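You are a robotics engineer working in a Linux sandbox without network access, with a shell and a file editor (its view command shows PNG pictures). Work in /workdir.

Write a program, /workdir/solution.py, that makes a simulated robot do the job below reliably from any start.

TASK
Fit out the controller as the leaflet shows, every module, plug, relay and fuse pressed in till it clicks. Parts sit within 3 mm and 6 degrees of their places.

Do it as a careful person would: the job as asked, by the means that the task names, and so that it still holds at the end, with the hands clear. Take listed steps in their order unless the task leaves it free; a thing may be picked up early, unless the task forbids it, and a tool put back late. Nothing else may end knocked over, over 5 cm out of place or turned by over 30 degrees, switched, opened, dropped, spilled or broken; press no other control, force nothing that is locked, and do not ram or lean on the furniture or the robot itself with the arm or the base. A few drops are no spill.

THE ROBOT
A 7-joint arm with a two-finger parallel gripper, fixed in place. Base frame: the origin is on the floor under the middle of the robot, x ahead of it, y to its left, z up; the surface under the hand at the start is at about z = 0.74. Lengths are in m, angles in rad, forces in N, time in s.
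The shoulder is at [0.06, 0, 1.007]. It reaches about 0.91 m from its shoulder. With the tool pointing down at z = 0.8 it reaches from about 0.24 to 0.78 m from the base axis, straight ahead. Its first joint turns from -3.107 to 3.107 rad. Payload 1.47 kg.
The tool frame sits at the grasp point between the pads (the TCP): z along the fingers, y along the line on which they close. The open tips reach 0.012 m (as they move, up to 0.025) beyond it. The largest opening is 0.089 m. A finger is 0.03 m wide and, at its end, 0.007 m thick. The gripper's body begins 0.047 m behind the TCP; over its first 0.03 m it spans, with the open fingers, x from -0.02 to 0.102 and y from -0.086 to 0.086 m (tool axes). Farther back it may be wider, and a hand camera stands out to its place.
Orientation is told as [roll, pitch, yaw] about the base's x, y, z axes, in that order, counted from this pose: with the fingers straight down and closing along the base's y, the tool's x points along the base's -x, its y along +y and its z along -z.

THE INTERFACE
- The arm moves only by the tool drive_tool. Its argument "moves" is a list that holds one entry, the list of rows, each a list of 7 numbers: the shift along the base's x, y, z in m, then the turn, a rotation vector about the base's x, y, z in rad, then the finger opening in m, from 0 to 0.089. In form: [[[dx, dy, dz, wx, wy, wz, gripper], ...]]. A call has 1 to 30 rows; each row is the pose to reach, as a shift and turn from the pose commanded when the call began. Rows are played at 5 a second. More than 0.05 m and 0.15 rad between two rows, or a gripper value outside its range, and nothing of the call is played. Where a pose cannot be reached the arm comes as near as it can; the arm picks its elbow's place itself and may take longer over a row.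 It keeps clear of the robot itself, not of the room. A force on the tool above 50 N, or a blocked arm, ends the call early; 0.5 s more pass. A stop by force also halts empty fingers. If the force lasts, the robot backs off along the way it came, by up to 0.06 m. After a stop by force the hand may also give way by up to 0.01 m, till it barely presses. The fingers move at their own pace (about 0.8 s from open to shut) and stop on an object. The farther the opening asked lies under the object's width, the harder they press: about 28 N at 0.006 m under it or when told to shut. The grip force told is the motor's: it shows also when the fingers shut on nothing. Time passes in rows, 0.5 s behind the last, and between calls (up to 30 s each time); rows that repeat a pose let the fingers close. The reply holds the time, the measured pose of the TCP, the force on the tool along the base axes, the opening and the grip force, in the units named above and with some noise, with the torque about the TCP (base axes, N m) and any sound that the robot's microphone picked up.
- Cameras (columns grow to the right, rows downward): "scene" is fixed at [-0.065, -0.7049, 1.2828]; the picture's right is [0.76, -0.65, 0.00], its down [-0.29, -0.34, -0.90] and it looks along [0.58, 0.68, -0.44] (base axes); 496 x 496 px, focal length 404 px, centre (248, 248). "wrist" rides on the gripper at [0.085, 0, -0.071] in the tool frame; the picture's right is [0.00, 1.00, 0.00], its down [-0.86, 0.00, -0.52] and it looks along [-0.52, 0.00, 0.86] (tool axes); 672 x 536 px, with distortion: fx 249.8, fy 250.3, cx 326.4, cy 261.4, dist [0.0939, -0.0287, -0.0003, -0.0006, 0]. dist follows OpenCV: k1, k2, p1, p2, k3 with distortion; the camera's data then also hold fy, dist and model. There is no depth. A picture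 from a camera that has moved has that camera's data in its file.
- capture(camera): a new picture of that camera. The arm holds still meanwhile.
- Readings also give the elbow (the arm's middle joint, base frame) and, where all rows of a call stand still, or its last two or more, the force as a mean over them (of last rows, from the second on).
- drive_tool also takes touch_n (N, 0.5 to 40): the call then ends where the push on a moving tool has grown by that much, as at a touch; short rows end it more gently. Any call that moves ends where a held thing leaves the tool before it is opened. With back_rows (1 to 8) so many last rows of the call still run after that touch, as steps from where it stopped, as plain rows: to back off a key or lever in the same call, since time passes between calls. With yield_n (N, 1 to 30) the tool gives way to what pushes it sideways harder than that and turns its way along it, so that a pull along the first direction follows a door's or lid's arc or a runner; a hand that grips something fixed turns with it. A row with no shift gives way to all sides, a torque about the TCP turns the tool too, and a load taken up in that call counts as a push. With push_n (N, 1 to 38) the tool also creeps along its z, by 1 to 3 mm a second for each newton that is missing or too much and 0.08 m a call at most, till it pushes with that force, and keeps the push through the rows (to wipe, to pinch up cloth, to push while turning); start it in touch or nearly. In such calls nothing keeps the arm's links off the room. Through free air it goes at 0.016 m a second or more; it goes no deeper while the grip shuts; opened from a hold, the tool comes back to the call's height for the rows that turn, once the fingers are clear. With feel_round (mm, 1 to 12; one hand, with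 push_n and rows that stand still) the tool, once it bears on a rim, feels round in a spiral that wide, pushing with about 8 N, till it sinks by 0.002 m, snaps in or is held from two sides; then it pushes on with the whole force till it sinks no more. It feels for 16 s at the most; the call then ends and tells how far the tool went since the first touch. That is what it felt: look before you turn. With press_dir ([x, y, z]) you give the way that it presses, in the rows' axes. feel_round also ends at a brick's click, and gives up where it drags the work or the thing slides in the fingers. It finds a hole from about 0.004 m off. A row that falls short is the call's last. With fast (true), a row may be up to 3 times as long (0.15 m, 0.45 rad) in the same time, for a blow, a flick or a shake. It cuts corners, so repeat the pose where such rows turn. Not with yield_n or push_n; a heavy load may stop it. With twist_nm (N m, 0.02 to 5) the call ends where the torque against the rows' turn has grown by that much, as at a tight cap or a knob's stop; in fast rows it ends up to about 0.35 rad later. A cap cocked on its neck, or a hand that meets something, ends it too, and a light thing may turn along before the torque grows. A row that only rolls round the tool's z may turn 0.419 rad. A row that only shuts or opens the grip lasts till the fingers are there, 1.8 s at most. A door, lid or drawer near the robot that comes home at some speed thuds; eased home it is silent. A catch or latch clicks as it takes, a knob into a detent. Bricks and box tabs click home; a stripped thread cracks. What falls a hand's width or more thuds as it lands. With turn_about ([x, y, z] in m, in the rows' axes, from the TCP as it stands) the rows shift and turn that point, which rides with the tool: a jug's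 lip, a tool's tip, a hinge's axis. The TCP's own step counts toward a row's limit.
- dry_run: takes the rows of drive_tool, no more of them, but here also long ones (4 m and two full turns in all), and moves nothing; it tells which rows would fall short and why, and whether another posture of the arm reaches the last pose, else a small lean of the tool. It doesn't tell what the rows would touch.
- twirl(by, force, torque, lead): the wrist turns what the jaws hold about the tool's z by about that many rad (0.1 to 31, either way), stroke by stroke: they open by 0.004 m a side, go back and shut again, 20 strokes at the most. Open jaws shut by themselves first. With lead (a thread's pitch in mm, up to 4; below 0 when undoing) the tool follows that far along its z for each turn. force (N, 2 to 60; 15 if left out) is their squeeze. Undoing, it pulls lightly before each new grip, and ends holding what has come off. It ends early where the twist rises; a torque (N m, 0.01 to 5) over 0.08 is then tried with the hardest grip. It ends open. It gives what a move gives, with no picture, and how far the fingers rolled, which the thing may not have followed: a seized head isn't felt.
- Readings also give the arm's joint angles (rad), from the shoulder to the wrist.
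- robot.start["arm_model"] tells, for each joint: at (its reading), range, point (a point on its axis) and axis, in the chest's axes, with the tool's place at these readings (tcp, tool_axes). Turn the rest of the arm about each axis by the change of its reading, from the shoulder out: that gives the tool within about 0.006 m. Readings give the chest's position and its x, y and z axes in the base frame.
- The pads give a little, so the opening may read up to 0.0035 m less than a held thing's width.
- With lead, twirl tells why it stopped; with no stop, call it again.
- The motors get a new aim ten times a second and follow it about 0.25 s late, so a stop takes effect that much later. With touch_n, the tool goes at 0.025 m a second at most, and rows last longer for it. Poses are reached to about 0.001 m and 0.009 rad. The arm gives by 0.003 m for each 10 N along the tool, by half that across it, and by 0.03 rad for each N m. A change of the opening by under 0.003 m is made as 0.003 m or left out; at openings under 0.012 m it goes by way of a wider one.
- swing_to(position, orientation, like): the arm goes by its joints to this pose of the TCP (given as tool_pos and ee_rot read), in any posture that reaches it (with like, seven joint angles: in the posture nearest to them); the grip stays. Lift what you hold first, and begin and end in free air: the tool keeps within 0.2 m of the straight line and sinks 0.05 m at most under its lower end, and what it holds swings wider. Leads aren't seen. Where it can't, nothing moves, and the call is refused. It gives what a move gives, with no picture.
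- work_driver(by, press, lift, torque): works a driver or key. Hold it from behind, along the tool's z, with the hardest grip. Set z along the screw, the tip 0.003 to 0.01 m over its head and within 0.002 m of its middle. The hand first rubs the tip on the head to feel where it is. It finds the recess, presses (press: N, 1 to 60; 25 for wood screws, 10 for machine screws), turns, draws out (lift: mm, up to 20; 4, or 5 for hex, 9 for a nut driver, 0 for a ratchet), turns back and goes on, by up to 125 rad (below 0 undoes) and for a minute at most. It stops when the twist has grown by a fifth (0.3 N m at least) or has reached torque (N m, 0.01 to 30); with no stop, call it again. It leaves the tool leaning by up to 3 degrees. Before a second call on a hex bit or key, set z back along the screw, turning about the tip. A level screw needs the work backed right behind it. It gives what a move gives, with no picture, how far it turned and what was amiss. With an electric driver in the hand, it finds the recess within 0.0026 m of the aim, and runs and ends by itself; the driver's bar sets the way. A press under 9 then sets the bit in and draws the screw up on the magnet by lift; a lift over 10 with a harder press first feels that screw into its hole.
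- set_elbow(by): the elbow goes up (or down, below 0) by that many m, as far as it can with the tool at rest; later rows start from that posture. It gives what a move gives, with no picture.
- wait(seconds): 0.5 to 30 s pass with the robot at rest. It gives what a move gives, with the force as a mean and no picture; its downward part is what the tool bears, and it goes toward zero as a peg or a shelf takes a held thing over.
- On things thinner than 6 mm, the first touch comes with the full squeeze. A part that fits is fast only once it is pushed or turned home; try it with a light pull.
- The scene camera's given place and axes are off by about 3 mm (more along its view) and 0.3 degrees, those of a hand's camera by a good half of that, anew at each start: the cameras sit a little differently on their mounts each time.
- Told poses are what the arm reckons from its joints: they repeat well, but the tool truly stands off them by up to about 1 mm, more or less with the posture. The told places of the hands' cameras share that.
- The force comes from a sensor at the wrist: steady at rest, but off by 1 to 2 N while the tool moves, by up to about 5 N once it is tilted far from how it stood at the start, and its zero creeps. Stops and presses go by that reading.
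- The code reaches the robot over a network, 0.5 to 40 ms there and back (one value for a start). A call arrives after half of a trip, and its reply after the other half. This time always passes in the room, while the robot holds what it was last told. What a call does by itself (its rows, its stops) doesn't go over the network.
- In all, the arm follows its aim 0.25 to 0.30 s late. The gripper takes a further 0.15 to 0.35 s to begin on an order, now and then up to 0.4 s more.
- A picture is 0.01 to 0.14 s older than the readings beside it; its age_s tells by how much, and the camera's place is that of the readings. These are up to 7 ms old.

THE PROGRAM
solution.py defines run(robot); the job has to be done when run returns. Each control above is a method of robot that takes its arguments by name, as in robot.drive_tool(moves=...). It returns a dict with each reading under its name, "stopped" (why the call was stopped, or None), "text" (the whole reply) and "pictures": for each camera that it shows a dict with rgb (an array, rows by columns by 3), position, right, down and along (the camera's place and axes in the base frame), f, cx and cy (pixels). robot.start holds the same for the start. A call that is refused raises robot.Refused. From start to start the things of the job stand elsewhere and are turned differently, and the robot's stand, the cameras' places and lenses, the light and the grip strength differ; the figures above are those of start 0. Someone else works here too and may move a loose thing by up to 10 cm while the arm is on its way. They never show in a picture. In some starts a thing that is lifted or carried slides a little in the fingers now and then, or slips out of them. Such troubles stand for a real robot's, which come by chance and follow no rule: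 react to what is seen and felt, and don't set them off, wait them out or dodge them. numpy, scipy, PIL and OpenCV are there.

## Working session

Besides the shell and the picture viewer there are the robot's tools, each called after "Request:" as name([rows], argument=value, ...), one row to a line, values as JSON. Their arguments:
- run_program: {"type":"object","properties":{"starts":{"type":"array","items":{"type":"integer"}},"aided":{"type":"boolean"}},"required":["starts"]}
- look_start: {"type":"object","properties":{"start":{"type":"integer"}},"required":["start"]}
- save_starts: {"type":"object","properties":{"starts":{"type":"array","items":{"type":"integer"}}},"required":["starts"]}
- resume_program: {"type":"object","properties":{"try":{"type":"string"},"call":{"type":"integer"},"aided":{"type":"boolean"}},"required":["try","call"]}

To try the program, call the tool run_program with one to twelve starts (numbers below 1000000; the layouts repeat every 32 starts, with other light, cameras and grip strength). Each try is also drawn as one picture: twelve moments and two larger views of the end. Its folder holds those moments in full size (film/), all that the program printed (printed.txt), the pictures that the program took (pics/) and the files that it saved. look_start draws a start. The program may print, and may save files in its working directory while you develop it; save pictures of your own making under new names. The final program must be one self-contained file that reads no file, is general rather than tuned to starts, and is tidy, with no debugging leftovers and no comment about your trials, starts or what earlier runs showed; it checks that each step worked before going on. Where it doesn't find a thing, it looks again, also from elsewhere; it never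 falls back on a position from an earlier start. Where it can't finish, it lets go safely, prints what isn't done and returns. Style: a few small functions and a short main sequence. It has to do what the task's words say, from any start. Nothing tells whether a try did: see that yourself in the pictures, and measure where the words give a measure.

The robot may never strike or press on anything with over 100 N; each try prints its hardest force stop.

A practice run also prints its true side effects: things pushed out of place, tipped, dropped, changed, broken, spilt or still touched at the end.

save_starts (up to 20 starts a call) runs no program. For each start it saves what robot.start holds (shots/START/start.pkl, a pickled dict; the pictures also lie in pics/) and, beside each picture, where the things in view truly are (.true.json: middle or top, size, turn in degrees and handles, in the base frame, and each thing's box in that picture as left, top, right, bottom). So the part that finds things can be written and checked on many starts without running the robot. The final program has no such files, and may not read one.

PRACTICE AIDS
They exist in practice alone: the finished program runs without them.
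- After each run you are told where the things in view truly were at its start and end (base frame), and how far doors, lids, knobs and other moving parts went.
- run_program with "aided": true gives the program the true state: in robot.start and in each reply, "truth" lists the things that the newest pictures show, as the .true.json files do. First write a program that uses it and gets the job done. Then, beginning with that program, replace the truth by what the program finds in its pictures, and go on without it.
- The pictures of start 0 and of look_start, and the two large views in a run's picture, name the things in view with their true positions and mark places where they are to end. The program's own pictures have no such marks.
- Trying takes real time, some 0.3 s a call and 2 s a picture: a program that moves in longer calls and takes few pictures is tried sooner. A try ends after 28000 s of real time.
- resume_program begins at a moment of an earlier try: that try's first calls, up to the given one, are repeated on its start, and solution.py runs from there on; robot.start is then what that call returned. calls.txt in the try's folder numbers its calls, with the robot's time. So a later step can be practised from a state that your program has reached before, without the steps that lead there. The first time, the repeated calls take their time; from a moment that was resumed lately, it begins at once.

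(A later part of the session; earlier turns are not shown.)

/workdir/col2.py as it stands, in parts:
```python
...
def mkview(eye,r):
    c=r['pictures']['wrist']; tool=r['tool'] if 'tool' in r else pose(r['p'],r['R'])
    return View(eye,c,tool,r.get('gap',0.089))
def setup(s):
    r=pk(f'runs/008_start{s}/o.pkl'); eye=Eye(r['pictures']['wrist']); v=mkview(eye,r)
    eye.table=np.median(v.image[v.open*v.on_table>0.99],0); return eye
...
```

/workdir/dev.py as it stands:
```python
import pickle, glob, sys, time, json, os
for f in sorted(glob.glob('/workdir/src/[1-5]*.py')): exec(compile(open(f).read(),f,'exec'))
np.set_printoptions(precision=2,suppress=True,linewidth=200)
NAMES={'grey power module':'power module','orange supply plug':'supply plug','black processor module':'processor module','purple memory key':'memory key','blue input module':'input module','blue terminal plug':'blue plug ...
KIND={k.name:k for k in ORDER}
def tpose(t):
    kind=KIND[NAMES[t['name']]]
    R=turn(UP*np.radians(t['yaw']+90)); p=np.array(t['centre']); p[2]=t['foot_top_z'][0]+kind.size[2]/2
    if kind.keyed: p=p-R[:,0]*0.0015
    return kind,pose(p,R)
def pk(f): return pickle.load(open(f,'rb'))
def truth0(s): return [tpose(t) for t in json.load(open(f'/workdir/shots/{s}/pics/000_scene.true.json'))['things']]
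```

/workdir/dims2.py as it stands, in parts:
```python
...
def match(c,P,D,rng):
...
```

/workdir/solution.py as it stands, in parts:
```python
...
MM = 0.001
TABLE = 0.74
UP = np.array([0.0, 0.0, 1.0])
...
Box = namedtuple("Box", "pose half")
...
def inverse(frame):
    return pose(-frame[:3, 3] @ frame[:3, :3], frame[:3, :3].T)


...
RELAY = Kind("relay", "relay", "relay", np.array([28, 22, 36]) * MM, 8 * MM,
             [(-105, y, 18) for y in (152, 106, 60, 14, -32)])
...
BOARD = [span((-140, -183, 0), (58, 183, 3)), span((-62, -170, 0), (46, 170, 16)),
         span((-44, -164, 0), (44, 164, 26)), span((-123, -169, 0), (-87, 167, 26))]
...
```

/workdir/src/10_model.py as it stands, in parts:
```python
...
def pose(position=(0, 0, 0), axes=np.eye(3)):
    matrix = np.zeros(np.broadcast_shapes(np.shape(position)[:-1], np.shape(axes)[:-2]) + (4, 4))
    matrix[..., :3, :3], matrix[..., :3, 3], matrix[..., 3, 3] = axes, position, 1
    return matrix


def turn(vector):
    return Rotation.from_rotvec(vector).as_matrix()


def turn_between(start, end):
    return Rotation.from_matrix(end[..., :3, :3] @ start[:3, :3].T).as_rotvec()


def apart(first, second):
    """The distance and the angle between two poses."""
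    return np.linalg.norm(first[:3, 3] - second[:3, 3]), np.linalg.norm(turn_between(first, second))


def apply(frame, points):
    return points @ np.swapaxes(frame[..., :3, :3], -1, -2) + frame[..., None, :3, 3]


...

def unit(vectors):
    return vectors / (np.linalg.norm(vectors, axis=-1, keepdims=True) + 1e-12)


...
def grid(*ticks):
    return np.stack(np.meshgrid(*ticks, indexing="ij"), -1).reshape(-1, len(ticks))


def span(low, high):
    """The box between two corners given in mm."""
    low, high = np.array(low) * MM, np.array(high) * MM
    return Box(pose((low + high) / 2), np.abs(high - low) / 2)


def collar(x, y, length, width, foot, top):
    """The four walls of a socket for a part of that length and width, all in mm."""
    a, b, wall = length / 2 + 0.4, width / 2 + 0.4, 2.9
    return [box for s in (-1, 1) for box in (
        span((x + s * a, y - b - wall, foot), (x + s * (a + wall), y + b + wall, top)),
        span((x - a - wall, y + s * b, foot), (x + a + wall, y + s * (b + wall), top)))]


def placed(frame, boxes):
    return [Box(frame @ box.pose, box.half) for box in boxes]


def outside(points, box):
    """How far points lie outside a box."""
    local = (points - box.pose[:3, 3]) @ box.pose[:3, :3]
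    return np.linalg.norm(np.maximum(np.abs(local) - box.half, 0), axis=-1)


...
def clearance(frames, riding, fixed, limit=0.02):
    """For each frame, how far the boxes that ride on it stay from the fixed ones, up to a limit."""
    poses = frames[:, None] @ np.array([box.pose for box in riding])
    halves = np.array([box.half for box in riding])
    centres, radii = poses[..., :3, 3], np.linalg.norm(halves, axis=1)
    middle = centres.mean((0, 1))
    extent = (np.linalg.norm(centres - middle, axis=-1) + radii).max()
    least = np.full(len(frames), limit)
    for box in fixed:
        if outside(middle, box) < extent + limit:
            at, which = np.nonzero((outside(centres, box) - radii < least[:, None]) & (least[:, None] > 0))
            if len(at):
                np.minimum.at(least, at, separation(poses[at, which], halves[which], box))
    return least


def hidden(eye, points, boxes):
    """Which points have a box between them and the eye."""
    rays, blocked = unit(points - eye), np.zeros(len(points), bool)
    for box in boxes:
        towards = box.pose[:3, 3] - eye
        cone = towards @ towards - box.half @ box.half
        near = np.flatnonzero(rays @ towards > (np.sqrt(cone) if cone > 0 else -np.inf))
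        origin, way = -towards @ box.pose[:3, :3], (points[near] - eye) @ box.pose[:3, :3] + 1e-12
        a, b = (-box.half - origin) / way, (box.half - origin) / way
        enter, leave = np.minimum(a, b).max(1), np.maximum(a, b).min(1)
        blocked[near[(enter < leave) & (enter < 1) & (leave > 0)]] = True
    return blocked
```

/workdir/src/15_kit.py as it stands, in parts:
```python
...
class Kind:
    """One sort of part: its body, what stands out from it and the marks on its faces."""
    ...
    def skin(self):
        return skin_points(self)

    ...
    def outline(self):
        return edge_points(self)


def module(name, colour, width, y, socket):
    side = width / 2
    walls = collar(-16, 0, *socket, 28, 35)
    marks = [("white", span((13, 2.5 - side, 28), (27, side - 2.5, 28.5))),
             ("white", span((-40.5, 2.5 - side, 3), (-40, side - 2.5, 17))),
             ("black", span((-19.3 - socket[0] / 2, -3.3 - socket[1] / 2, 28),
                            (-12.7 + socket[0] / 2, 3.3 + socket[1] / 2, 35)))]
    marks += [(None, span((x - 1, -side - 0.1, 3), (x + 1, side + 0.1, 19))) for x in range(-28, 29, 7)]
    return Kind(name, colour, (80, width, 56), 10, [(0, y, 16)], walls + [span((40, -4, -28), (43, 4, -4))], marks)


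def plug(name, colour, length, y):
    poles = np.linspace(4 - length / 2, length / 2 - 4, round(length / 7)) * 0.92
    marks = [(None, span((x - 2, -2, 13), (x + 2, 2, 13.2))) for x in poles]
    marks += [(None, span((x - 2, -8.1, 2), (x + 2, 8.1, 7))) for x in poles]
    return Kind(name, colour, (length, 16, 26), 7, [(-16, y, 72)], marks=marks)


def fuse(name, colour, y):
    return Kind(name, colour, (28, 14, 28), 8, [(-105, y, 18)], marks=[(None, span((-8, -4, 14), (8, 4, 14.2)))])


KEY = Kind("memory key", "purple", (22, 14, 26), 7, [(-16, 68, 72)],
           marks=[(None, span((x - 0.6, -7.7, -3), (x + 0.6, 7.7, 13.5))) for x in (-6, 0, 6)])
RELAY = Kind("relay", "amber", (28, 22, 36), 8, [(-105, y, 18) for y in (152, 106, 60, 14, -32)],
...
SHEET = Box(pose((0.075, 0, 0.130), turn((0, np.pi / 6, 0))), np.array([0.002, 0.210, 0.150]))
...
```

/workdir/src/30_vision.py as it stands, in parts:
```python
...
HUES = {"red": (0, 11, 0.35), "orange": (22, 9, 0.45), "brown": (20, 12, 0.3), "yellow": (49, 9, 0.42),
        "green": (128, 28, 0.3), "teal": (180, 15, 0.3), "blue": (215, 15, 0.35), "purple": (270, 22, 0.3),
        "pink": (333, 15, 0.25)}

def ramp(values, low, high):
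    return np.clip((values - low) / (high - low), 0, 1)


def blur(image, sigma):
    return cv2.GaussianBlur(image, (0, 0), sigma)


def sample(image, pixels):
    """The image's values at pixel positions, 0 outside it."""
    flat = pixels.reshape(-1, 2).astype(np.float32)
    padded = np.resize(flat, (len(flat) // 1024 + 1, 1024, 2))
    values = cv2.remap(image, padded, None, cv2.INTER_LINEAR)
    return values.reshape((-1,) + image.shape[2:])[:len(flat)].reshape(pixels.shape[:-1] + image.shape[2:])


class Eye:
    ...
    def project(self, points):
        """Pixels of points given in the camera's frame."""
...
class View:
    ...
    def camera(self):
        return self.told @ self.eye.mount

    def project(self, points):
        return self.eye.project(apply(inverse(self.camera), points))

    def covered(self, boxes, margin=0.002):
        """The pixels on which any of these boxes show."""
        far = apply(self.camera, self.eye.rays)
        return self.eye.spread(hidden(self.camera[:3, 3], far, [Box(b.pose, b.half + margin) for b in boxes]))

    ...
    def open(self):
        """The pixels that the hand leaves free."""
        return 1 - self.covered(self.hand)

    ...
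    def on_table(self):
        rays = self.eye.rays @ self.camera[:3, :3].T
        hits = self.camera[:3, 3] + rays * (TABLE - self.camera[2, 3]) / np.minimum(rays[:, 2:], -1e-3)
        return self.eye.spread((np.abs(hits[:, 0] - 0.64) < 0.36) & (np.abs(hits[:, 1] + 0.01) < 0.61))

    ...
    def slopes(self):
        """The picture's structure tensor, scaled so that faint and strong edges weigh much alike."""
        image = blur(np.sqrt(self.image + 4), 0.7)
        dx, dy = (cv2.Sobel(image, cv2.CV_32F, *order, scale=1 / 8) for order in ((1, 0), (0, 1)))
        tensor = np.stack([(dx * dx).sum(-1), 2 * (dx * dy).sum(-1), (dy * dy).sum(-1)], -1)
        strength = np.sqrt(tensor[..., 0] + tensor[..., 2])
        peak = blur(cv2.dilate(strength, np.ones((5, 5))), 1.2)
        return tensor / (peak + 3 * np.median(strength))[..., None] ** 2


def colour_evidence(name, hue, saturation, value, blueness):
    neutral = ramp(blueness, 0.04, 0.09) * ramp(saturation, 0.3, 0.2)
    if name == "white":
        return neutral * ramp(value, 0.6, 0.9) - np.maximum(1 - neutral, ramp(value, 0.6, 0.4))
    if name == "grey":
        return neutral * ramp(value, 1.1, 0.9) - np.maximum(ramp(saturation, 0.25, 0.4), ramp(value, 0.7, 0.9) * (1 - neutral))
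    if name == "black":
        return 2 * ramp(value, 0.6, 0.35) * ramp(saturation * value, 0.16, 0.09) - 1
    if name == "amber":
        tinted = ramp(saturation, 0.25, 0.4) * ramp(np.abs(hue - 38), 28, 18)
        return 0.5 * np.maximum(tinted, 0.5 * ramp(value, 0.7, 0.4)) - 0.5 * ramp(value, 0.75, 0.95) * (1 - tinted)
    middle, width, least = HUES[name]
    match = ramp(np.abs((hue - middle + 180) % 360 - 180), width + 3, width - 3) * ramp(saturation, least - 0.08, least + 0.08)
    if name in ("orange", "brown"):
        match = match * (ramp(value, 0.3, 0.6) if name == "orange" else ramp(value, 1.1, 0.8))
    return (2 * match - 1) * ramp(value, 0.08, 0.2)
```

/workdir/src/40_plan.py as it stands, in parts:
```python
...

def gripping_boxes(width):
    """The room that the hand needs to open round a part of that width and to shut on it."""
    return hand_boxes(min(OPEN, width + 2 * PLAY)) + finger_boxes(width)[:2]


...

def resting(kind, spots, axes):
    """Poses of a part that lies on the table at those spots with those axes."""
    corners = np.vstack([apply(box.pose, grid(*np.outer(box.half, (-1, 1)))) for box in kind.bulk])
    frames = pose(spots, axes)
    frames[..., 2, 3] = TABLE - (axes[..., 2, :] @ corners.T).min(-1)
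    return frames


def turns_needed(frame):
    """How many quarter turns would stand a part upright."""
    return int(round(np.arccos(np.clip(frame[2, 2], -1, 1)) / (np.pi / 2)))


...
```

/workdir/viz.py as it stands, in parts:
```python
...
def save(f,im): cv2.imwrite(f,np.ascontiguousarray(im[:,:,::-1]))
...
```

View /workdir/v/a.png

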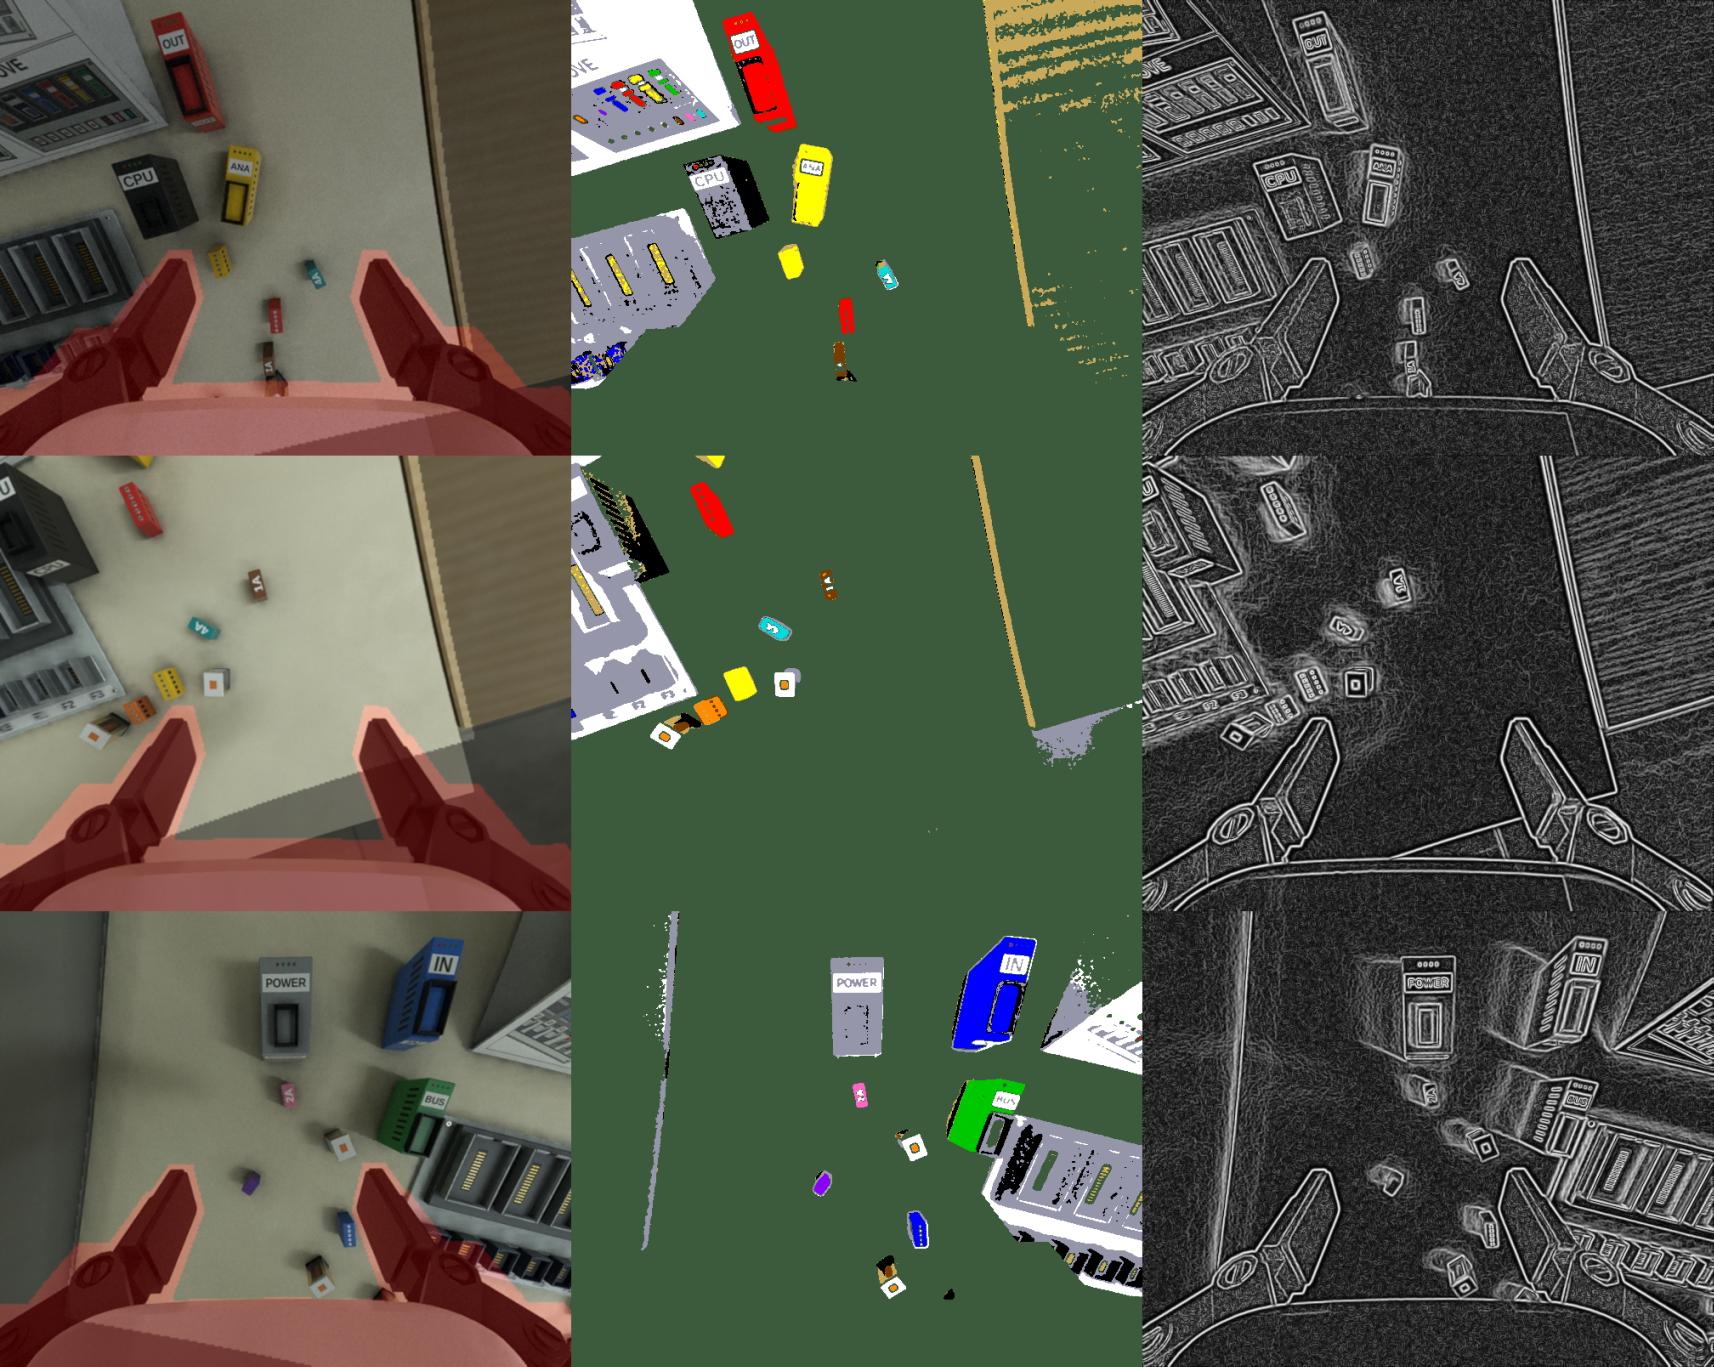

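```bash
cd /workdir && df -h . | tail -1 && python - <<'E'
s=open('src/30_vision.py').read()
s=s.replace("(peak + 3 * np.median(strength))","(peak + 2 * np.median(strength) + 0.12)")
s=s.replace("return neutral * ramp(value, 1.1, 0.9) - np","return neutral * ramp(value, 1.1, 0.9) * ramp(value, 0.3, 0.55) - np")
s=s.replace("(np.abs(hits[:, 0] - 0.64) < 0.36)","(np.abs(hits[:, 0] - 0.62) < 0.39)")
open('src/30_vision.py','w').write(s)
E
cat > src/35_fit.py <<'E'
# ---------------------------------------------------------------- fitting poses to pictures

FACES = [turn(np.array(vector) * np.pi / 2) for vector in
         [(0, 0, 0), (1, 0, 0), (-1, 0, 0), (0, 1, 0), (0, -1, 0), (2, 0, 0)]]
NEUTRAL = ("white", "grey", "black", "amber")


def skin_points(kind):
    """Points spread over a part's faces, their normals scaled by their share, and their colours."""
    step, points, normals = np.sqrt(kind.size @ np.roll(kind.size, 1)) / 10, [], []
    for axis, side in itertools.product(range(3), (-1, 1)):
        counts = np.maximum(np.round(kind.size / step), 1)
        ticks = [(np.arange(n) + 0.5) / n - 0.5 for n in counts]
        ticks[axis] = [side / 2]
        face = grid(*ticks) * kind.size
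        points.append(face)
        normals.append(np.tile(np.eye(3)[axis] * side / kind.size[axis] / len(face), (len(face), 1)))
    points, normals = np.vstack(points), np.vstack(normals)
    colours = np.full(len(points), kind.colour, object)
    for colour, box in kind.marks:
        colours[outside(points, box) < 0.05 * MM] = colour
    return points, normals * 4 / np.abs(normals).sum(), colours


def edge_points(kind):
    """Points on the edges of a part and of its marks, with tangents and the normals of both faces."""
    step, rows = kind.size.sum() / 30, []
    for k, box in enumerate([Box(pose(), kind.size / 2 - 0.3 * MM)] + [box for _, box in kind.marks]):
        for axis, first, second in itertools.product(range(3), (-1, 1), (-1, 1)):
            along, one, two = np.eye(3)[axis], np.eye(3)[axis - 1] * first, np.eye(3)[axis - 2] * second
            count = round(2 * box.half[axis] / step / (1 if k == 0 else 1.5))
            for share in (np.arange(count) + 0.5) / count * 2 - 1:
                point = box.pose[:3, 3] + (along * share + one + two) * box.half
                excess = np.abs(point) - kind.size / 2
                host = np.sign(point) * (excess == excess.max())
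                if k == 0 or excess.max() > 0.05 * MM:
                    rows.append((point, along, one, two) if k == 0 else (point, along, unit(host), unit(host)))
    return np.transpose(rows, (1, 0, 2))


def colour_votes(kind, frames, view, maps):
    """For each pose, how far the colours agree with it, and how much of the part could be seen."""
    points, normals, colours = kind.skin
    local = inverse(view.camera) @ frames
    seen = apply(local, points)
    weights = np.maximum(-(normals @ np.swapaxes(local[:, :3, :3], 1, 2) * unit(seen)).sum(-1), 0)
    pixels, votes = view.eye.project(seen), np.zeros((len(frames), 2))
    for colour, image in maps.items():
        votes += (sample(image, pixels[:, colours == colour]) * weights[:, colours == colour, None]).sum(1)
    return votes


def edge_votes(kind, frames, view, blockers):
    """For each pose, how well the picture's edges lie on the part's, and how many could be seen."""
    points, tangents, ones, twos = kind.outline
    free = ~hidden(view.camera[:3, 3], apply(frames[0], points), blockers)
    local = inverse(view.camera) @ frames
    seen, axes = apply(local, points[free]), np.swapaxes(local[:, :3, :3], 1, 2)
    rays, pixels = unit(seen), view.eye.project(seen)
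    facing = -np.minimum((ones[free] @ axes * rays).sum(-1), (twos[free] @ axes * rays).sum(-1))
    inside = (np.abs(pixels - np.array(view.eye.shape[::-1]) / 2) < np.array(view.eye.shape[::-1]) / 2 - 3).all(-1)
    weights = ramp(facing, 0.15, 0.35) * inside / (0.4 * len(points))
    x, y = np.moveaxis(unit(np.cross(seen, tangents[free] @ axes)[..., :2]), -1, 0)
    strength = np.sqrt(np.abs((sample(view.slopes, pixels) * np.stack([x * x, x * y, y * y], -1)).sum(-1)))
    return np.stack([(weights * (strength - 0.25) * 2).sum(1), weights.sum(1)], -1)


def climb(score, frame, spread, count=100, rounds=8, stiffness=0.0):
    """The best pose near a frame, by breeding trials within a spread of shifts and turns in its axes."""
    steps = RANDOM.normal(size=(count, 6)) * (np.arange(count) > 0)[:, None]
    for _ in range(rounds):
        frames = frame @ pose(steps[:, :3] * spread[:3], turn(steps[:, 3:] * spread[3:]))
        values = score(frames) - stiffness * (steps ** 2 * (spread > 0)).sum(1)
        order = np.argsort(-values)[:count // 7]
        a, b, c = steps[order[RANDOM.integers(len(order), size=(3, count - len(order)))]]
        mixed = a + (b - c) * RANDOM.uniform(0.1, 0.8, (len(a), 1)) * RANDOM.uniform(0.5, 1.5, a.shape)
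        steps = np.vstack([steps[order], mixed])
    return values[order[0]], frames[order[0]]


def freedom(axis, shift, spin):
    """The spread of a part that is flat against something across one of its axes."""
    held = np.eye(3)[axis]
    return np.r_[shift * (1 - held), spin * held]


def resting(kind, spot, axes):
    """The pose of a part that lies on the table at a spot with those axes."""
    corners = np.vstack([apply(box.pose, grid(*np.outer(box.half, (-1, 1)))) for box in kind.bulk])
    return pose((spot[0], spot[1], TABLE - (corners @ axes[2]).min()), axes)


class Match:
    """Tells how well poses of a part agree with some pictures, given what else stands there."""

    def __init__(self, kind, views, parts, board=(), leaflet=()):
        self.kind, self.views, self.solids = kind, views, list(parts) + list(board) + list(leaflet)
        self.parts, self.board, self.leaflet, self.cache = parts, board, leaflet, {}

    def maps(self, view):
        """For each of the part's colours, the evidence that nothing else explains, and where there is any."""
        if view not in self.cache:
            free = view.open * (1 - view.covered(self.parts, MM))
            own = view.on_table * (1 - view.covered(self.leaflet))
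            plain = own * (1 - 0.8 * view.covered(self.board[:2]))
            self.cache[view] = {
                name: np.dstack([np.minimum(view.colour(name), plain if name in NEUTRAL else own) * free, free])
                for name in set(self.kind.skin[2]) - {None}}
        return self.cache[view]

    def focus(self, spot, most=4):
        """Keep to the pictures that show a spot best."""
        worth = [sample(view.open, view.project(spot + grid(*[(-0.015, 0.015)] * 3))).mean() ** 2
                 / np.linalg.norm(view.camera[:3, 3] - spot) for view in self.views]
        self.used = [self.views[k] for k in np.argsort(worth)[::-1][:most] if worth[k] > 0.1]

    def colours(self, frames):
        return sum((colour_votes(self.kind, frames, view, self.maps(view)) for view in self.used), np.zeros((len(frames), 2)))

    def edges(self, frames):
        return sum((edge_votes(self.kind, frames, view, view.hand + self.solids) for view in self.used), np.zeros((len(frames), 2)))

    def both(self, frames):
        return (self.colours(frames) + self.edges(frames))[:, 0]

    def quality(self, frame):
        """From 0 to about 1: how well a pose fits by its colours and by its edges."""
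        return [votes[0, 0] / (votes[0, 1] + 0.1) for votes in (self.colours(frame[None]), self.edges(frame[None]))]


def likely_spots(match, region):
    """The places in a region at which the pictures show most of a part's colour."""
    kind, votes = match.kind, 0
    names = ("white", "black", "orange") if kind is RELAY else (kind.colour,)
    for view in match.views:
        image = np.max([match.maps(view)[name][..., 0] for name in names], 0)
        votes = votes + sample(blur(np.maximum(image, -0.3), 220 * kind.size.min()), view.project(region))
    votes = votes - 6 * (region[:, 2] - TABLE)
    spots = []
    while len(spots) < 4 and votes.max() > -0.1:
        spots.append(region[votes.argmax()])
        votes[np.linalg.norm((region - spots[-1])[:, :2], axis=1) < 0.6 * kind.size.max() + 0.005] = -9
    return spots


def lying_at(match, spot):
    """The best of the ways in which a part could lie on the table near a spot: (value, pose)."""
    kind, rough = match.kind, []
    for face in FACES:
        spread = freedom(np.abs(face[2]).argmax(), 0.2 * kind.size.max(), 2.0)
        rough.append(climb(lambda frames: match.colours(frames)[:, 0], resting(kind, spot, face), spread, 140, 6))
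    best, fine = max(value for value, _ in rough), []
    for value, frame in rough:
        if value > max(best - 0.25 * abs(best), 0):
            for twin in (frame, pose(frame[:3, 3], turn(UP * np.pi) @ frame[:3, :3]))[:1 + (kind.keyed or abs(frame[2, 2]) < 0.5)]:
                value, twin = climb(match.both, twin, freedom(np.abs(twin[2, :3]).argmax(), 0.0015, 0.08), 56, 6)
                fine.append((value + 0.03 * abs(value) * (twin[2, 2] > 0.5), twin))
    return max(fine or rough, key=lambda entry: entry[0])


def leaning_at(match, spot):
    """The best pose of a part that may lean or lie on other things near a spot: (value, pose)."""
    kind = match.kind
    spread = np.r_[[0.25 * kind.size.max()] * 3, [0.6] * 3]
    rough = [climb(lambda frames: match.colours(frames)[:, 0], pose(spot, turn(UP * yaw) @ face), spread, 210, 12)
             for face in FACES for yaw in (0, np.pi / 2)]
    fine = [climb(match.both, frame @ pose(axes=turn(half)), np.r_[[0.0015] * 3, [0.07] * 3], 84, 10)
            for _, frame in sorted(rough, key=lambda entry: -entry[0])[:3] for half in np.eye(4, 3) * np.pi]
    return max(fine, key=lambda entry: entry[0])


def find_part(match, region):
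    """The pose at which the pictures best show a part in a region and its quality, or None."""
    found = []
    for spot in likely_spots(match, region):
        match.focus(spot)
        frame = lying_at(match, spot)[1]
        found.append((sum(match.quality(frame)) / 2, frame, spot))
        if found[-1][0] > 0.7:
            break
    return max(found, key=lambda entry: entry[0]) if found else None


E
python - <<'E'
s=open('/workdir/src/40_plan.py').read()
a=s.index("FACES = "); b=s.index("def gripping_boxes"); s=s[:a]+"\n\n"+s[b:]
a=s.index("def resting("); b=s.index("def turns_needed"); s=s[:a]+s[b:]
open('/workdir/src/40_plan.py','w').write(s)
E
cat > tfind.py <<'E'
from col2 import *
board=pose((0.6445,-0.02,TABLE))
def draw(v,kind,P,im,col=(255,255,255),sc=1):
    for b in placed(P,[kind.body]+[m[1] for m in kind.marks[:3]]):
        c=apply(b.pose,grid(*np.outer(b.half,(-1,1)))); u=(v.project(c)+0.5)*sc-0.5
        for i in range(8):
            for j in (1,2,4):
                if i<i^j and np.abs(u).max()<3000: cv2.line(im,tuple((u[i]*8).astype(int).tolist()),tuple((u[i^j]*8).astype(int).tolist()),col,1,cv2.LINE_AA,3)
if __name__=='__main__':
  for s in map(int,sys.argv[1:]):
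    eye=setup(s); R=[pk(f'runs/008_start{s}/{k}.pkl') for k in ['o']+[f's{i}' for i in range(8)]]; V=[mkview(eye,r) for r in R]
    T=[tpose(t) for t in R[-1]['truth']]; region=grid(np.arange(0.28,0.95,0.006),np.arange(-0.6,0.6,0.006),TABLE+np.array([0.012,0.03,0.05]))
    leaf=placed(pose((0.76,-0.02,TABLE)),[Box(SHEET.pose,SHEET.half*[1,1.0,1])])
    known=[]; t0=time.time(); out=[]
    for kind in ORDER:
        for _ in kind.seats:
            m=Match(kind,V,known,placed(board,BOARD),leaf); r=find_part(m,region)
            if r is None: out.append(kind.name+' NONE'); continue
            q,P,spot=r; known=known+placed(P,kind.bulk); m.focus(P[:3,3]); qq=m.quality(P)
            tt=[Q for k,Q in T if k is kind]; e=''
            if tt:
                Q=min(tt,key=lambda Q:apart(P,Q)[0]); d,a=apart(P,Q); a=np.degrees(a); a=a if kind.keyed else min(a,abs(180-a))
                if d>0.004 or a>4: e=f' ERR {d*1000:.0f}mm {a:.0f}deg'
            if P[2,2]<0.9: e+=' NOTUP'
            out.append(f'{kind.name[:6]} {qq[0]:.2f}/{qq[1]:.2f}{e}')
    print(s,f'{time.time()-t0:.0f}s',' | '.join(out),flush=True)
E
(python tfind.py 0 1 > /tmp/a.txt 2>&1 &  python tfind.py 2 3 > /tmp/b.txt 2>&1; wait); cat /tmp/a.txt /tmp/b.txt
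```

```text
/dev/vda        252G  2.2G   79G   3% /
0 62s power  0.75/0.37 | proces 0.54/0.34 | input  0.60/0.20 ERR 7mm 180deg NOTUP | output 0.55/0.29 ERR 7mm 180deg NOTUP | analog 0.35/0.15 ERR 9mm 180deg NOTUP | bus mo 0.06/0.50 | supply 0.45/0.50 | memory 0.74/0.38 NOTUP | blue p 0.79/0.56 | red pl 0.71/0.56 | yellow 0.77/0.52 | green  0.70/0.47 | relay 0.48/0.48 | relay 0.43/0.49 ERR 64mm 23deg | relay 0.03/0.39 ERR 171mm 31deg NOTUP | relay 0.43/0.01 ERR 504mm 2deg NOTUP | relay 0.21/0.10 ERR 426mm 72deg NOTUP | 1 A fu 0.47/0.50 | 2 A fu 0.24/0.37 NOTUP | 4 A fu 0.26/0.51
1 63s power  0.65/0.46 ERR 5mm 0deg | proces 0.51/0.54 | input  0.38/0.68 | output 0.52/0.34 ERR 7mm 180deg NOTUP | analog 0.19/0.17 ERR 15mm 180deg NOTUP | bus mo 0.55/0.59 | supply 0.40/0.63 | memory 0.58/0.51 NOTUP | blue p 0.72/0.72 | red pl 0.67/0.70 | yellow 0.68/0.62 | green  0.78/0.64 | relay 0.48/0.62 ERR 164mm 3deg | relay 0.43/0.02 ERR 535mm 80deg NOTUP | relay 0.17/0.08 ERR 397mm 2deg | relay 0.25/0.14 ERR 410mm 65deg | relay 0.39/0.55 | 1 A fu 0.57/0.37 | 2 A fu 0.29/0.47 | 4 A fu 0.14/0.57
2 59s power  0.65/0.57 | proces 0.45/0.60 | input  0.50/0.64 | output 0.57/0.28 ERR 9mm 180deg NOTUP | analog 0.40/0.26 ERR 8mm 180deg NOTUP | bus mo 0.61/0.70 | supply 0.49/0.64 | memory 0.68/0.48 NOTUP | blue p 0.64/0.70 | red pl 0.71/0.60 | yellow 0.72/0.69 | green  0.71/0.64 | relay 0.52/0.71 ERR 143mm 11deg | relay 0.58/-0.04 ERR 264mm 0deg NOTUP | relay 0.12/0.03 ERR 375mm 21deg | relay 0.53/0.68 | relay 0.54/0.69 | 1 A fu 0.41/0.45 | 2 A fu 0.25/0.51 | 4 A fu 0.13/0.64
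3 62s power  0.78/0.44 | proces 0.57/0.52 | input  0.69/0.21 ERR 7mm 180deg NOTUP | output 0.45/0.31 ERR 7mm 180deg NOTUP | analog 0.44/0.35 ERR 7mm 180deg NOTUP | bus mo 0.55/0.69 | supply 0.38/0.58 | memory 0.63/0.54 NOTUP | blue p 0.62/0.61 | red pl 0.69/0.53 | yellow 0.57/0.61 | green  0.70/0.62 | relay 0.42/0.56 | relay 0.43/0.59 | relay 0.00/0.28 ERR 153mm 44deg NOTUP | relay 0.08/0.23 ERR 211mm 33deg NOTUP | relay 0.06/0.39 ERR 183mm 39deg NOTUP | 1 A fu 0.42/0.53 | 2 A fu 0.15/0.55 NOTUP | 4 A fu 0.38/0.55
```

```bash
cd /workdir && python - <<'E'
s=open('src/15_kit.py').read()
s=s.replace('("white", span((-40.5, 2.5','(None, span((-40.5, 2.5').replace('("black", span((-19.3','(colour, span((-19.3')
s=s.replace("marks += [(None, span((x - 1, -side","marks += [(colour, span((x - 1, -side")
s=s.replace("marks = [(None, span((x - 2, -2, 13)","marks = [(colour, span((x - 2, -2, 13)").replace("marks += [(None, span((x - 2, -8.1","marks += [(colour, span((x - 2, -8.1")
s=s.replace('marks=[(None, span((x - 0.6','marks=[("purple", span((x - 0.6').replace("marks=[(None, span((-8, -4, 14), (8, 4, 14.2)))]",'marks=[("white", span((-8, -4, 14), (8, 4, 14.2)))]')
open('src/15_kit.py','w').write(s)
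s=open('src/30_vision.py').read()
a=s.index("def colour_evidence")
s=s[:a]+'''def colour_evidence(name, hue, saturation, value, blueness):
    neutral = ramp(blueness, 0.04, 0.09) * ramp(saturation, 0.32, 0.22)
    if name == "white":
        bright = blur(cv2.dilate(value, np.ones((3, 3))), 1)
        return neutral * (1 + ramp(bright, 0.5, 0.9)) - 1
    if name == "grey":
        against = np.maximum(ramp(saturation, 0.25, 0.4), ramp(value, 0.7, 0.9) * (1 - neutral))
        return neutral * ramp(value, 1.1, 0.9) * ramp(value, 0.3, 0.55) - against
    if name == "black":
        return 2 * ramp(value, 0.6, 0.35) * ramp(saturation * value, 0.16, 0.09) - 1
    if name == "amber":
        tinted = ramp(saturation, 0.25, 0.4) * ramp(np.abs(hue - 38), 28, 18)
        return 0.5 * np.maximum(tinted, 0.5 * ramp(value, 0.7, 0.4)) - 0.5 * ramp(value, 0.75, 0.95) * (1 - tinted)
    middle, width, least = HUES[name]
    match = ramp(np.abs((hue - middle + 180) % 360 - 180), width + 3, width - 3)
    match *= ramp(saturation, least - 0.08, least + 0.08)
    if name in ("orange", "brown"):
        match *= ramp(value, 0.3, 0.6) if name == "orange" else ramp(value, 1.1, 0.8)
    return (match - (1 - match) * (1 - 0.7 * neutral)) * ramp(value, 0.08, 0.25)


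'''
open('src/30_vision.py','w').write(s)
E
python -m cProfile -s tottime tfind.py 2 | head -32; cat > thue.py <<'E'
from col2 import *
for s in (0,1,3,8):
    eye=setup(s); H=[]
    for k in range(8):
        v=mkview(eye,pk(f'runs/008_start{s}/s{k}.pkl')); h,sa,va,b=v.tones
        m=(sa>0.25)&(va>0.25)&(v.open*v.on_table>0.99)&(v.covered(placed(pose((0.6445,-0.02,TABLE)),BOARD[:2])+placed(pose((0.76,-0.02,TABLE)),[Box(SHEET.pose,SHEET.half+[0.02,0.06,0.02])]))<0.01)
        m=ndimage.binary_erosion(m); H.append(np.c_[h[m],sa[m],va[m]])
    H=np.vstack(H); out=''
    for n,(mid,w,l) in HUES.items():
        d=(H[:,0]-mid+180)%360-180; k=np.abs(d)<w+4
        if n=='orange': k&=H[:,2]>0.85
        if n=='brown': k&=H[:,2]<0.75
        out+=f" {n}: h{np.percentile(d[k]+mid,[5,50,95]).round()} s{np.percentile(H[k,1],[10,50]).round(2)} v{np.percentile(H[k,2],[10,90]).round(1)}\n"
    print(s,out)
E
python thue.py
```

```text
2 57s power  0.61/0.57 | proces 0.49/0.61 | input  0.61/0.64 | output 0.58/0.66 | analog 0.54/0.60 | bus mo 0.65/0.70 | supply 0.45/0.63 | memory 0.74/0.48 NOTUP | blue p 0.68/0.70 | red pl 0.66/0.60 | yellow 0.69/0.68 | green  0.69/0.64 | relay 0.51/0.72 ERR 143mm 12deg | relay 0.58/0.01 ERR 268mm 0deg NOTUP | relay 0.26/0.08 ERR 383mm 49deg | relay 0.44/-0.02 ERR 410mm 28deg | relay 0.53/0.68 | 1 A fu 0.27/0.61 | 2 A fu 0.21/0.51 | 4 A fu 0.18/0.63
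         13694334 function calls (13676569 primitive calls) in 57.137 seconds

   Ordered by: internal time

   ncalls  tottime  percall  cumtime  percall filename:lineno(function)
  1184232   18.834    0.000   18.834    0.000 {method 'reduce' of 'numpy.ufunc' objects}
     5707   10.135    0.002   15.606    0.003 10_model.py:128(hidden)
    14517    5.332    0.000   29.153    0.002 35_fit.py:41(colour_votes)
    27661    3.208    0.000    3.253    0.000 10_model.py:53(apply)
    20754    3.179    0.000    3.569    0.000 30_vision.py:36(project)
    35689    2.439    0.000    2.439    0.000 {remap}
    32839    1.895    0.000    9.090    0.000 10_model.py:61(unit)
     5157    1.492    0.000   20.871    0.004 35_fit.py:53(edge_votes)
   152186    1.457    0.000    1.457    0.000 {method 'reshape' of 'numpy.ndarray' objects}
    34046    1.299    0.000    7.314    0.000 _linalg.py:2623(norm)
   528879    0.512    0.000    1.713    0.000 numeric.py:680(flatnonzero)
    33275    0.446    0.000    0.470    0.000 shape_base.py:380(stack)
      234    0.380    0.002    0.380    0.002 {GaussianBlur}
      694    0.352    0.001   49.926    0.072 35_fit.py:68(climb)
   564568    0.304    0.000    0.553    0.000 fromnumeric.py:1904(ravel)
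     5157    0.298    0.000    0.539    0.000 numeric.py:1556(cross)
      117    0.263    0.002    0.377    0.003 30_vision.py:113(colour_evidence)
    35689    0.240    0.000    0.382    0.000 fromnumeric.py:1533(resize)
   621965    0.237    0.000    0.725    0.000 fromnumeric.py:51(_wrapfunc)
    67538    0.226    0.000    0.226    0.000 {method 'astype' of 'numpy.ndarray' objects}
   528879    0.223    0.000    0.223    0.000 {method 'nonzero' of 'numpy.ndarray' objects}
    20754    0.179    0.000    0.365    0.000 _linalg.py:557(inv)
   537011    0.174    0.000    1.368    0.000 {method 'max' of 'numpy.ndarray' objects}
   529539    0.167    0.000    1.330    0.000 {method 'min' of 'numpy.ndarray' objects}
    35689    0.145    0.000    4.534    0.000 30_vision.py:17(sample)
     4323    0.142    0.000    0.142    0.000 10_model.py:40(turn)
0  red: h[-4.  4. 10.] s[0.43 0.68] v[0.5 1. ]
 orange: h[10. 32. 35.] s[0.3  0.35] v[0.9 1.1]
 brown: h[ 5. 23. 35.] s[0.38 0.57] v[0.4 0.7]
 yellow: h[37. 43. 46.] s[0.35 0.71] v[0.4 1.3]
 green: h[116. 132. 139.] s[0.37 0.55] v[0.4 0.9]
 teal: h[164. 172. 187.] s[0.42 0.54] v[0.3 0.8]
 blue: h[217. 220. 224.] s[0.4  0.63] v[0.5 1.1]
 purple: h[258. 263. 269.] s[0.42 0.51] v[0.4 0.9]
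 pink: h[336. 341. 350.] s[0.36 0.42] v[0.7 1.1]

1  red: h[-2.  5. 11.] s[0.43 0.68] v[0.5 1. ]
 orange: h[11. 32. 33.] s[0.28 0.33] v[0.9 1.1]
 brown: h[ 6. 24. 35.] s[0.32 0.47] v[0.3 0.7]
 yellow: h[37. 42. 46.] s[0.26 0.47] v[0.4 1.2]
 green: h[112. 126. 135.] s[0.38 0.5 ] v[0.4 0.8]
 teal: h[164. 175. 187.] s[0.38 0.46] v[0.3 0.8]
 blue: h[218. 219. 221.] s[0.47 0.63] v[0.5 1. ]
 purple: h[267. 269. 274.] s[0.43 0.52] v[0.6 0.8]
 pink: h[339. 342. 350.] s[0.35 0.42] v[0.9 1.2]

3  red: h[-3.  5. 11.] s[0.43 0.62] v[0.5 1.1]
 orange: h[12. 33. 34.] s[0.29 0.33] v[0.9 1.1]
 brown: h[ 6. 23. 35.] s[0.36 0.49] v[0.3 0.7]
 yellow: h[37. 42. 46.] s[0.33 0.61] v[0.4 1.2]
 green: h[102. 127. 142.] s[0.33 0.49] v[0.4 0.8]
 teal: h[169. 179. 188.] s[0.42 0.51] v[0.4 0.8]
 blue: h[218. 219. 222.] s[0.45 0.63] v[0.5 1. ]
 purple: h[264. 267. 273.] s[0.43 0.52] v[0.5 0.8]
 pink: h[337. 341. 351.] s[0.35 0.42] v[0.7 1.2]

8  red: h[-1.  6. 12.] s[0.44 0.69] v[0.5 1. ]
 orange: h[15. 32. 35.] s[0.28 0.33] v[0.9 1.1]
 brown: h[ 5. 14. 35.] s[0.39 0.57] v[0.4 0.7]
 yellow: h[37. 43. 47.] s[0.28 0.54] v[0.4 1.2]
 green: h[110. 125. 135.] s[0.4  0.52] v[0.4 0.8]
 teal: h[165. 171. 188.] s[0.41 0.54] v[0.3 0.8]
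 blue: h[217. 220. 223.] s[0.41 0.57] v[0.5 1.1]
 purple: h[265. 267. 274.] s[0.42 0.52] v[0.5 0.8]
 pink: h[338. 341. 349.] s[0.35 0.42] v[0.9 1.2]
```

```bash
cd /workdir && python - <<'E'
s=open('src/10_model.py').read()
s=s.replace("    return points @ np.swapaxes(frame[..., :3, :3], -1, -2) + frame[..., None, :3, 3]","    return np.swapaxes(frame[..., :3, :3] @ np.swapaxes(points, -1, -2) + frame[..., :3, 3:], -1, -2)")
s=s.replace("    return vectors / (np.linalg.norm(vectors, axis=-1, keepdims=True) + 1e-12)","    return vectors / (length(vectors)[..., None] + 1e-12)")
s=s.replace("def unit(vectors):","def length(vectors):\n    return np.sqrt(np.einsum(\"...i,...i\", vectors, vectors))\n\n\ndef unit(vectors):")
s=s.replace("return np.linalg.norm(np.maximum(np.abs(local) - box.half, 0), axis=-1)","return length(np.maximum(np.abs(local) - box.half, 0))")
s=s.replace("np.linalg.norm(first[:3, 3] - second[:3, 3]), np.linalg.norm(turn_between(first, second))","length(first[:3, 3] - second[:3, 3]), length(turn_between(first, second))")
s=s.replace("np.linalg.norm(halves, axis=1)","length(halves)").replace("np.linalg.norm(centres - middle, axis=-1)","length(centres - middle)")
s=s.replace("def collar(x, y, length, width, foot, top):","def collar(x, y, long, wide, foot, top):").replace("a, b, wall = length / 2 + 0.4, width / 2 + 0.4, 2.9","a, b, wall = long / 2 + 0.4, wide / 2 + 0.4, 2.9")
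a=s.index("def hidden(")
s=s[:a]+'''def hidden(eye, points, boxes):
    """Which points have a box between them and the eye."""
    blocked = np.zeros(len(points), bool)
    centres = np.array([box.pose[:3, 3] for box in boxes]).reshape(-1, 3) - eye
    cones = length(centres) ** 2 - np.array([box.half @ box.half for box in boxes])
    within = centres @ unit(points - eye).T > np.where(cones > 0, np.sqrt(np.abs(cones)), -np.inf)[:, None]
    for k in np.flatnonzero(within.any(1)):
        axes, half, near = boxes[k].pose[:3, :3].T, boxes[k].half[:, None], np.flatnonzero(within[k])
        origin, way = -axes @ centres[k, :, None], axes @ (points[near] - eye).T + 1e-12
        a, b = (-half - origin) / way, (half - origin) / way
        enter, leave = np.minimum(a, b).max(0), np.maximum(a, b).min(0)
        blocked[near[(enter < leave) & (enter < 1) & (leave > 0)]] = True
    return blocked


'''
open('src/10_model.py','w').write(s)
s=open('src/15_kit.py').read()
s=s.replace("def plug(name, colour, length, y):","def plug(name, colour, long, y):").replace("4 - length / 2, length / 2 - 4, round(length / 7)","4 - long / 2, long / 2 - 4, round(long / 7)").replace("(length, 16, 26)","(long, 16, 26)")
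open('src/15_kit.py','w').write(s)
s=open('src/30_vision.py').read()
a=s.index("HUES = "); b=s.index("def ramp")
s=s[:a]+'''HUES = {"red": (3, 11, 0.35), "orange": (20, 10, 0.42), "brown": (18, 12, 0.3), "yellow": (45, 11, 0.4),
        "green": (128, 30, 0.28), "teal": (178, 18, 0.28), "blue": (219, 15, 0.35), "purple": (268, 22, 0.28),
        "pink": (340, 14, 0.25)}


'''+s[b:]
open('src/30_vision.py','w').write(s)
s=open('src/35_fit.py').read()
a=s.index("def colour_votes"); b=s.index("def climb")
s=s[:a]+'''def facing(local, points, normals):
    """How squarely faces turn to the camera, for each pose of a part in the camera's frame."""
    eyes = -(local[:, None, :3, 3] @ local[:, :3, :3])[:, 0]
    return (eyes @ normals.T - (points * normals).sum(1)) / length(eyes)[:, None]


def colour_votes(kind, frames, view, maps):
    """For each pose, how far the colours agree with it, and how much of the part could be seen."""
    local, votes = inverse(view.camera) @ frames, np.zeros((len(frames), 2))
    for colour, image in maps.items():
        points, normals = (values[kind.skin[2] == colour] for values in kind.skin[:2])
        weights = np.maximum(facing(local, points, normals), 0)
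        votes += (weights[:, None] @ sample(image, view.eye.project(apply(local, points))))[:, 0]
    return votes


def edge_votes(kind, frames, view, blockers):
    """For each pose, how well the picture's edges lie on the part's, and how many could be seen."""
    free = ~hidden(view.camera[:3, 3], apply(frames[0], kind.outline[0]), blockers)
    points, tangents, ones, twos = kind.outline[:, free]
    local = inverse(view.camera) @ frames
    squarely = np.maximum(facing(local, points, ones), facing(local, points, twos))
    weights = ramp(squarely, 0.15, 0.35) / (0.4 * len(free))
    moments = np.cross(local[:, :3, 3:], local[:, :3, :3], axis=1)
    x, y = np.swapaxes(local[:, :2, :3] @ np.cross(points, tangents).T + moments[:, :2] @ tangents.T, 0, 1)
    xx, xy, yy, inside = np.moveaxis(sample(view.slopes, view.eye.project(apply(local, points))), -1, 0)
    strength = np.sqrt(np.abs(xx * x * x + xy * x * y + yy * y * y) / (x * x + y * y + 1e-12))
    return np.stack([(weights * (2 * strength - 0.5 * inside)).sum(1), (weights * inside).sum(1)], -1)


'''+s[b:]
a=s.index("def likely_spots"); b=s.index("def lying_at")
s=s[:a]+'''def likely_spots(match, region):
    """The places in a region at which the pictures show most of a part's colours."""
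    kind, pixels = match.kind, [view.project(region) for view in match.views]
    for name in ("white", "amber", "black") if kind is RELAY else (kind.colour,):
        votes = -6 * (region[:, 2] - TABLE)
        for view, at in zip(match.views, pixels):
            votes += sample(blur(np.maximum(match.maps(view)[name][..., 0], -0.3), 220 * kind.size.min()), at)
        for _ in range(3):
            spot = region[votes.argmax()]
            if votes.max() > -0.1:
                yield spot
            votes[length((region - spot)[:, :2]) < 0.6 * kind.size.max() + 0.005] = -9


'''+s[b:]
s=s.replace("if found[-1][0] > 0.7:","if found[-1][0] > 0.5:")
s=s.replace("np.linalg.norm(view.camera[:3, 3] - spot)","length(view.camera[:3, 3] - spot)")
s+='''def find_leaflet(views, board):
    """The pose of the leaflet's foot and how well it fits."""
    match = Match(SHEET, views, placed(board, BOARD[:2]))
    match.used = views
    start = board @ pose((0.11, 0, 0))
    _, frame = climb(lambda frames: match.colours(frames @ SHEET.seats[0])[:, 0], start,
                     np.array([0.04, 0.08, 0, 0, 0, 0.15]), 350, 8)
    _, frame = climb(lambda frames: match.both(frames @ SHEET.seats[0]), frame,
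                     np.array([0.005, 0.005, 0, 0, 0.03, 0.02]), 140, 10)
    return frame, sum(match.quality(frame @ SHEET.seats[0])) / 2


'''
open('src/35_fit.py','w').write(s)
s=open('src/30_vision.py').read()
s=s.replace("        return tensor / (peak + 2 * np.median(strength) + 0.12)[..., None] ** 2","        tensor /= (peak + 2 * np.median(strength) + 0.12)[..., None] ** 2\n        return np.dstack([tensor, np.ones_like(peak)])")
open('src/30_vision.py','w').write(s)
s=open('src/15_kit.py').read()
a=s.index("SHEET = "); b=s.index("ROOM = ")
s=s[:a]+'''SHEET = Kind("leaflet", "white", (2, 420, 297), 0, [])
SHEET.seats = [pose(axes=turn((0, np.pi / 6, 0))) @ pose(UP * SHEET.size[2] / 2)]
LEAFLET = placed(SHEET.seats[0], [span((-4, -213, -149), (10, 213, 152))])
LEAFLET += [span((foot * 0.58 + 35, -210, foot), (160, 210, foot + 60)) for foot in (0, 60, 120)]
'''+s[b:]
open('src/15_kit.py','w').write(s)
E
cat > tleaf.py <<'E'
from tfind import *
ims=[]
for s in (0,3,5,12):
    eye=setup(s); V=[mkview(eye,pk(f'runs/008_start{s}/{k}.pkl')) for k in ['leaf','s0','s7']]
    t=time.time(); F,q=find_leaflet(V,board); print(s,F[:3,3]*1000,np.degrees(Rotation.from_matrix(F[:3,:3]).as_rotvec()),q,time.time()-t)
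    row=[]
    for v in V:
        im=v.image.astype(np.uint8).copy()
        for b,col in zip(placed(F,[Box(SHEET.seats[0],SHEET.size/2)]+LEAFLET[1:2]),[(255,0,0),(0,255,0)]):
            c=apply(b.pose,grid(*np.outer(b.half,(-1,1))))
            for i in range(8):
                for j in (1,2,4):
                    if i<i^j: cv2.polylines(im,[v.project(np.linspace(c[i],c[i^j],30)).clip(-2000,2000).astype(np.int32)],False,col,1)
        row.append(im[:330])
    ims.append(np.hstack(row))
viz.save('v/a.png',cv2.resize(np.vstack(ims),None,fx=0.8,fy=0.8,interpolation=cv2.INTER_AREA))
E
python tleaf.py
```

```text
0 [ 770.48 -102.13  740.  ] [ 0.02 -1.49  1.29] 0.686837371015226 0.2794172763824463
3 [757.97 -37.18 740.  ] [0.   0.46 0.25] 0.6434877415366849 0.26253676414489746
5 [753.82 -81.19 740.  ] [-0.02 -1.4  -1.44] 0.6846890506576001 0.26153135299682617
12 [785.94 -26.87 740.  ] [-0.01  0.46  1.57] 0.7112621683954095 0.311542272567749
```

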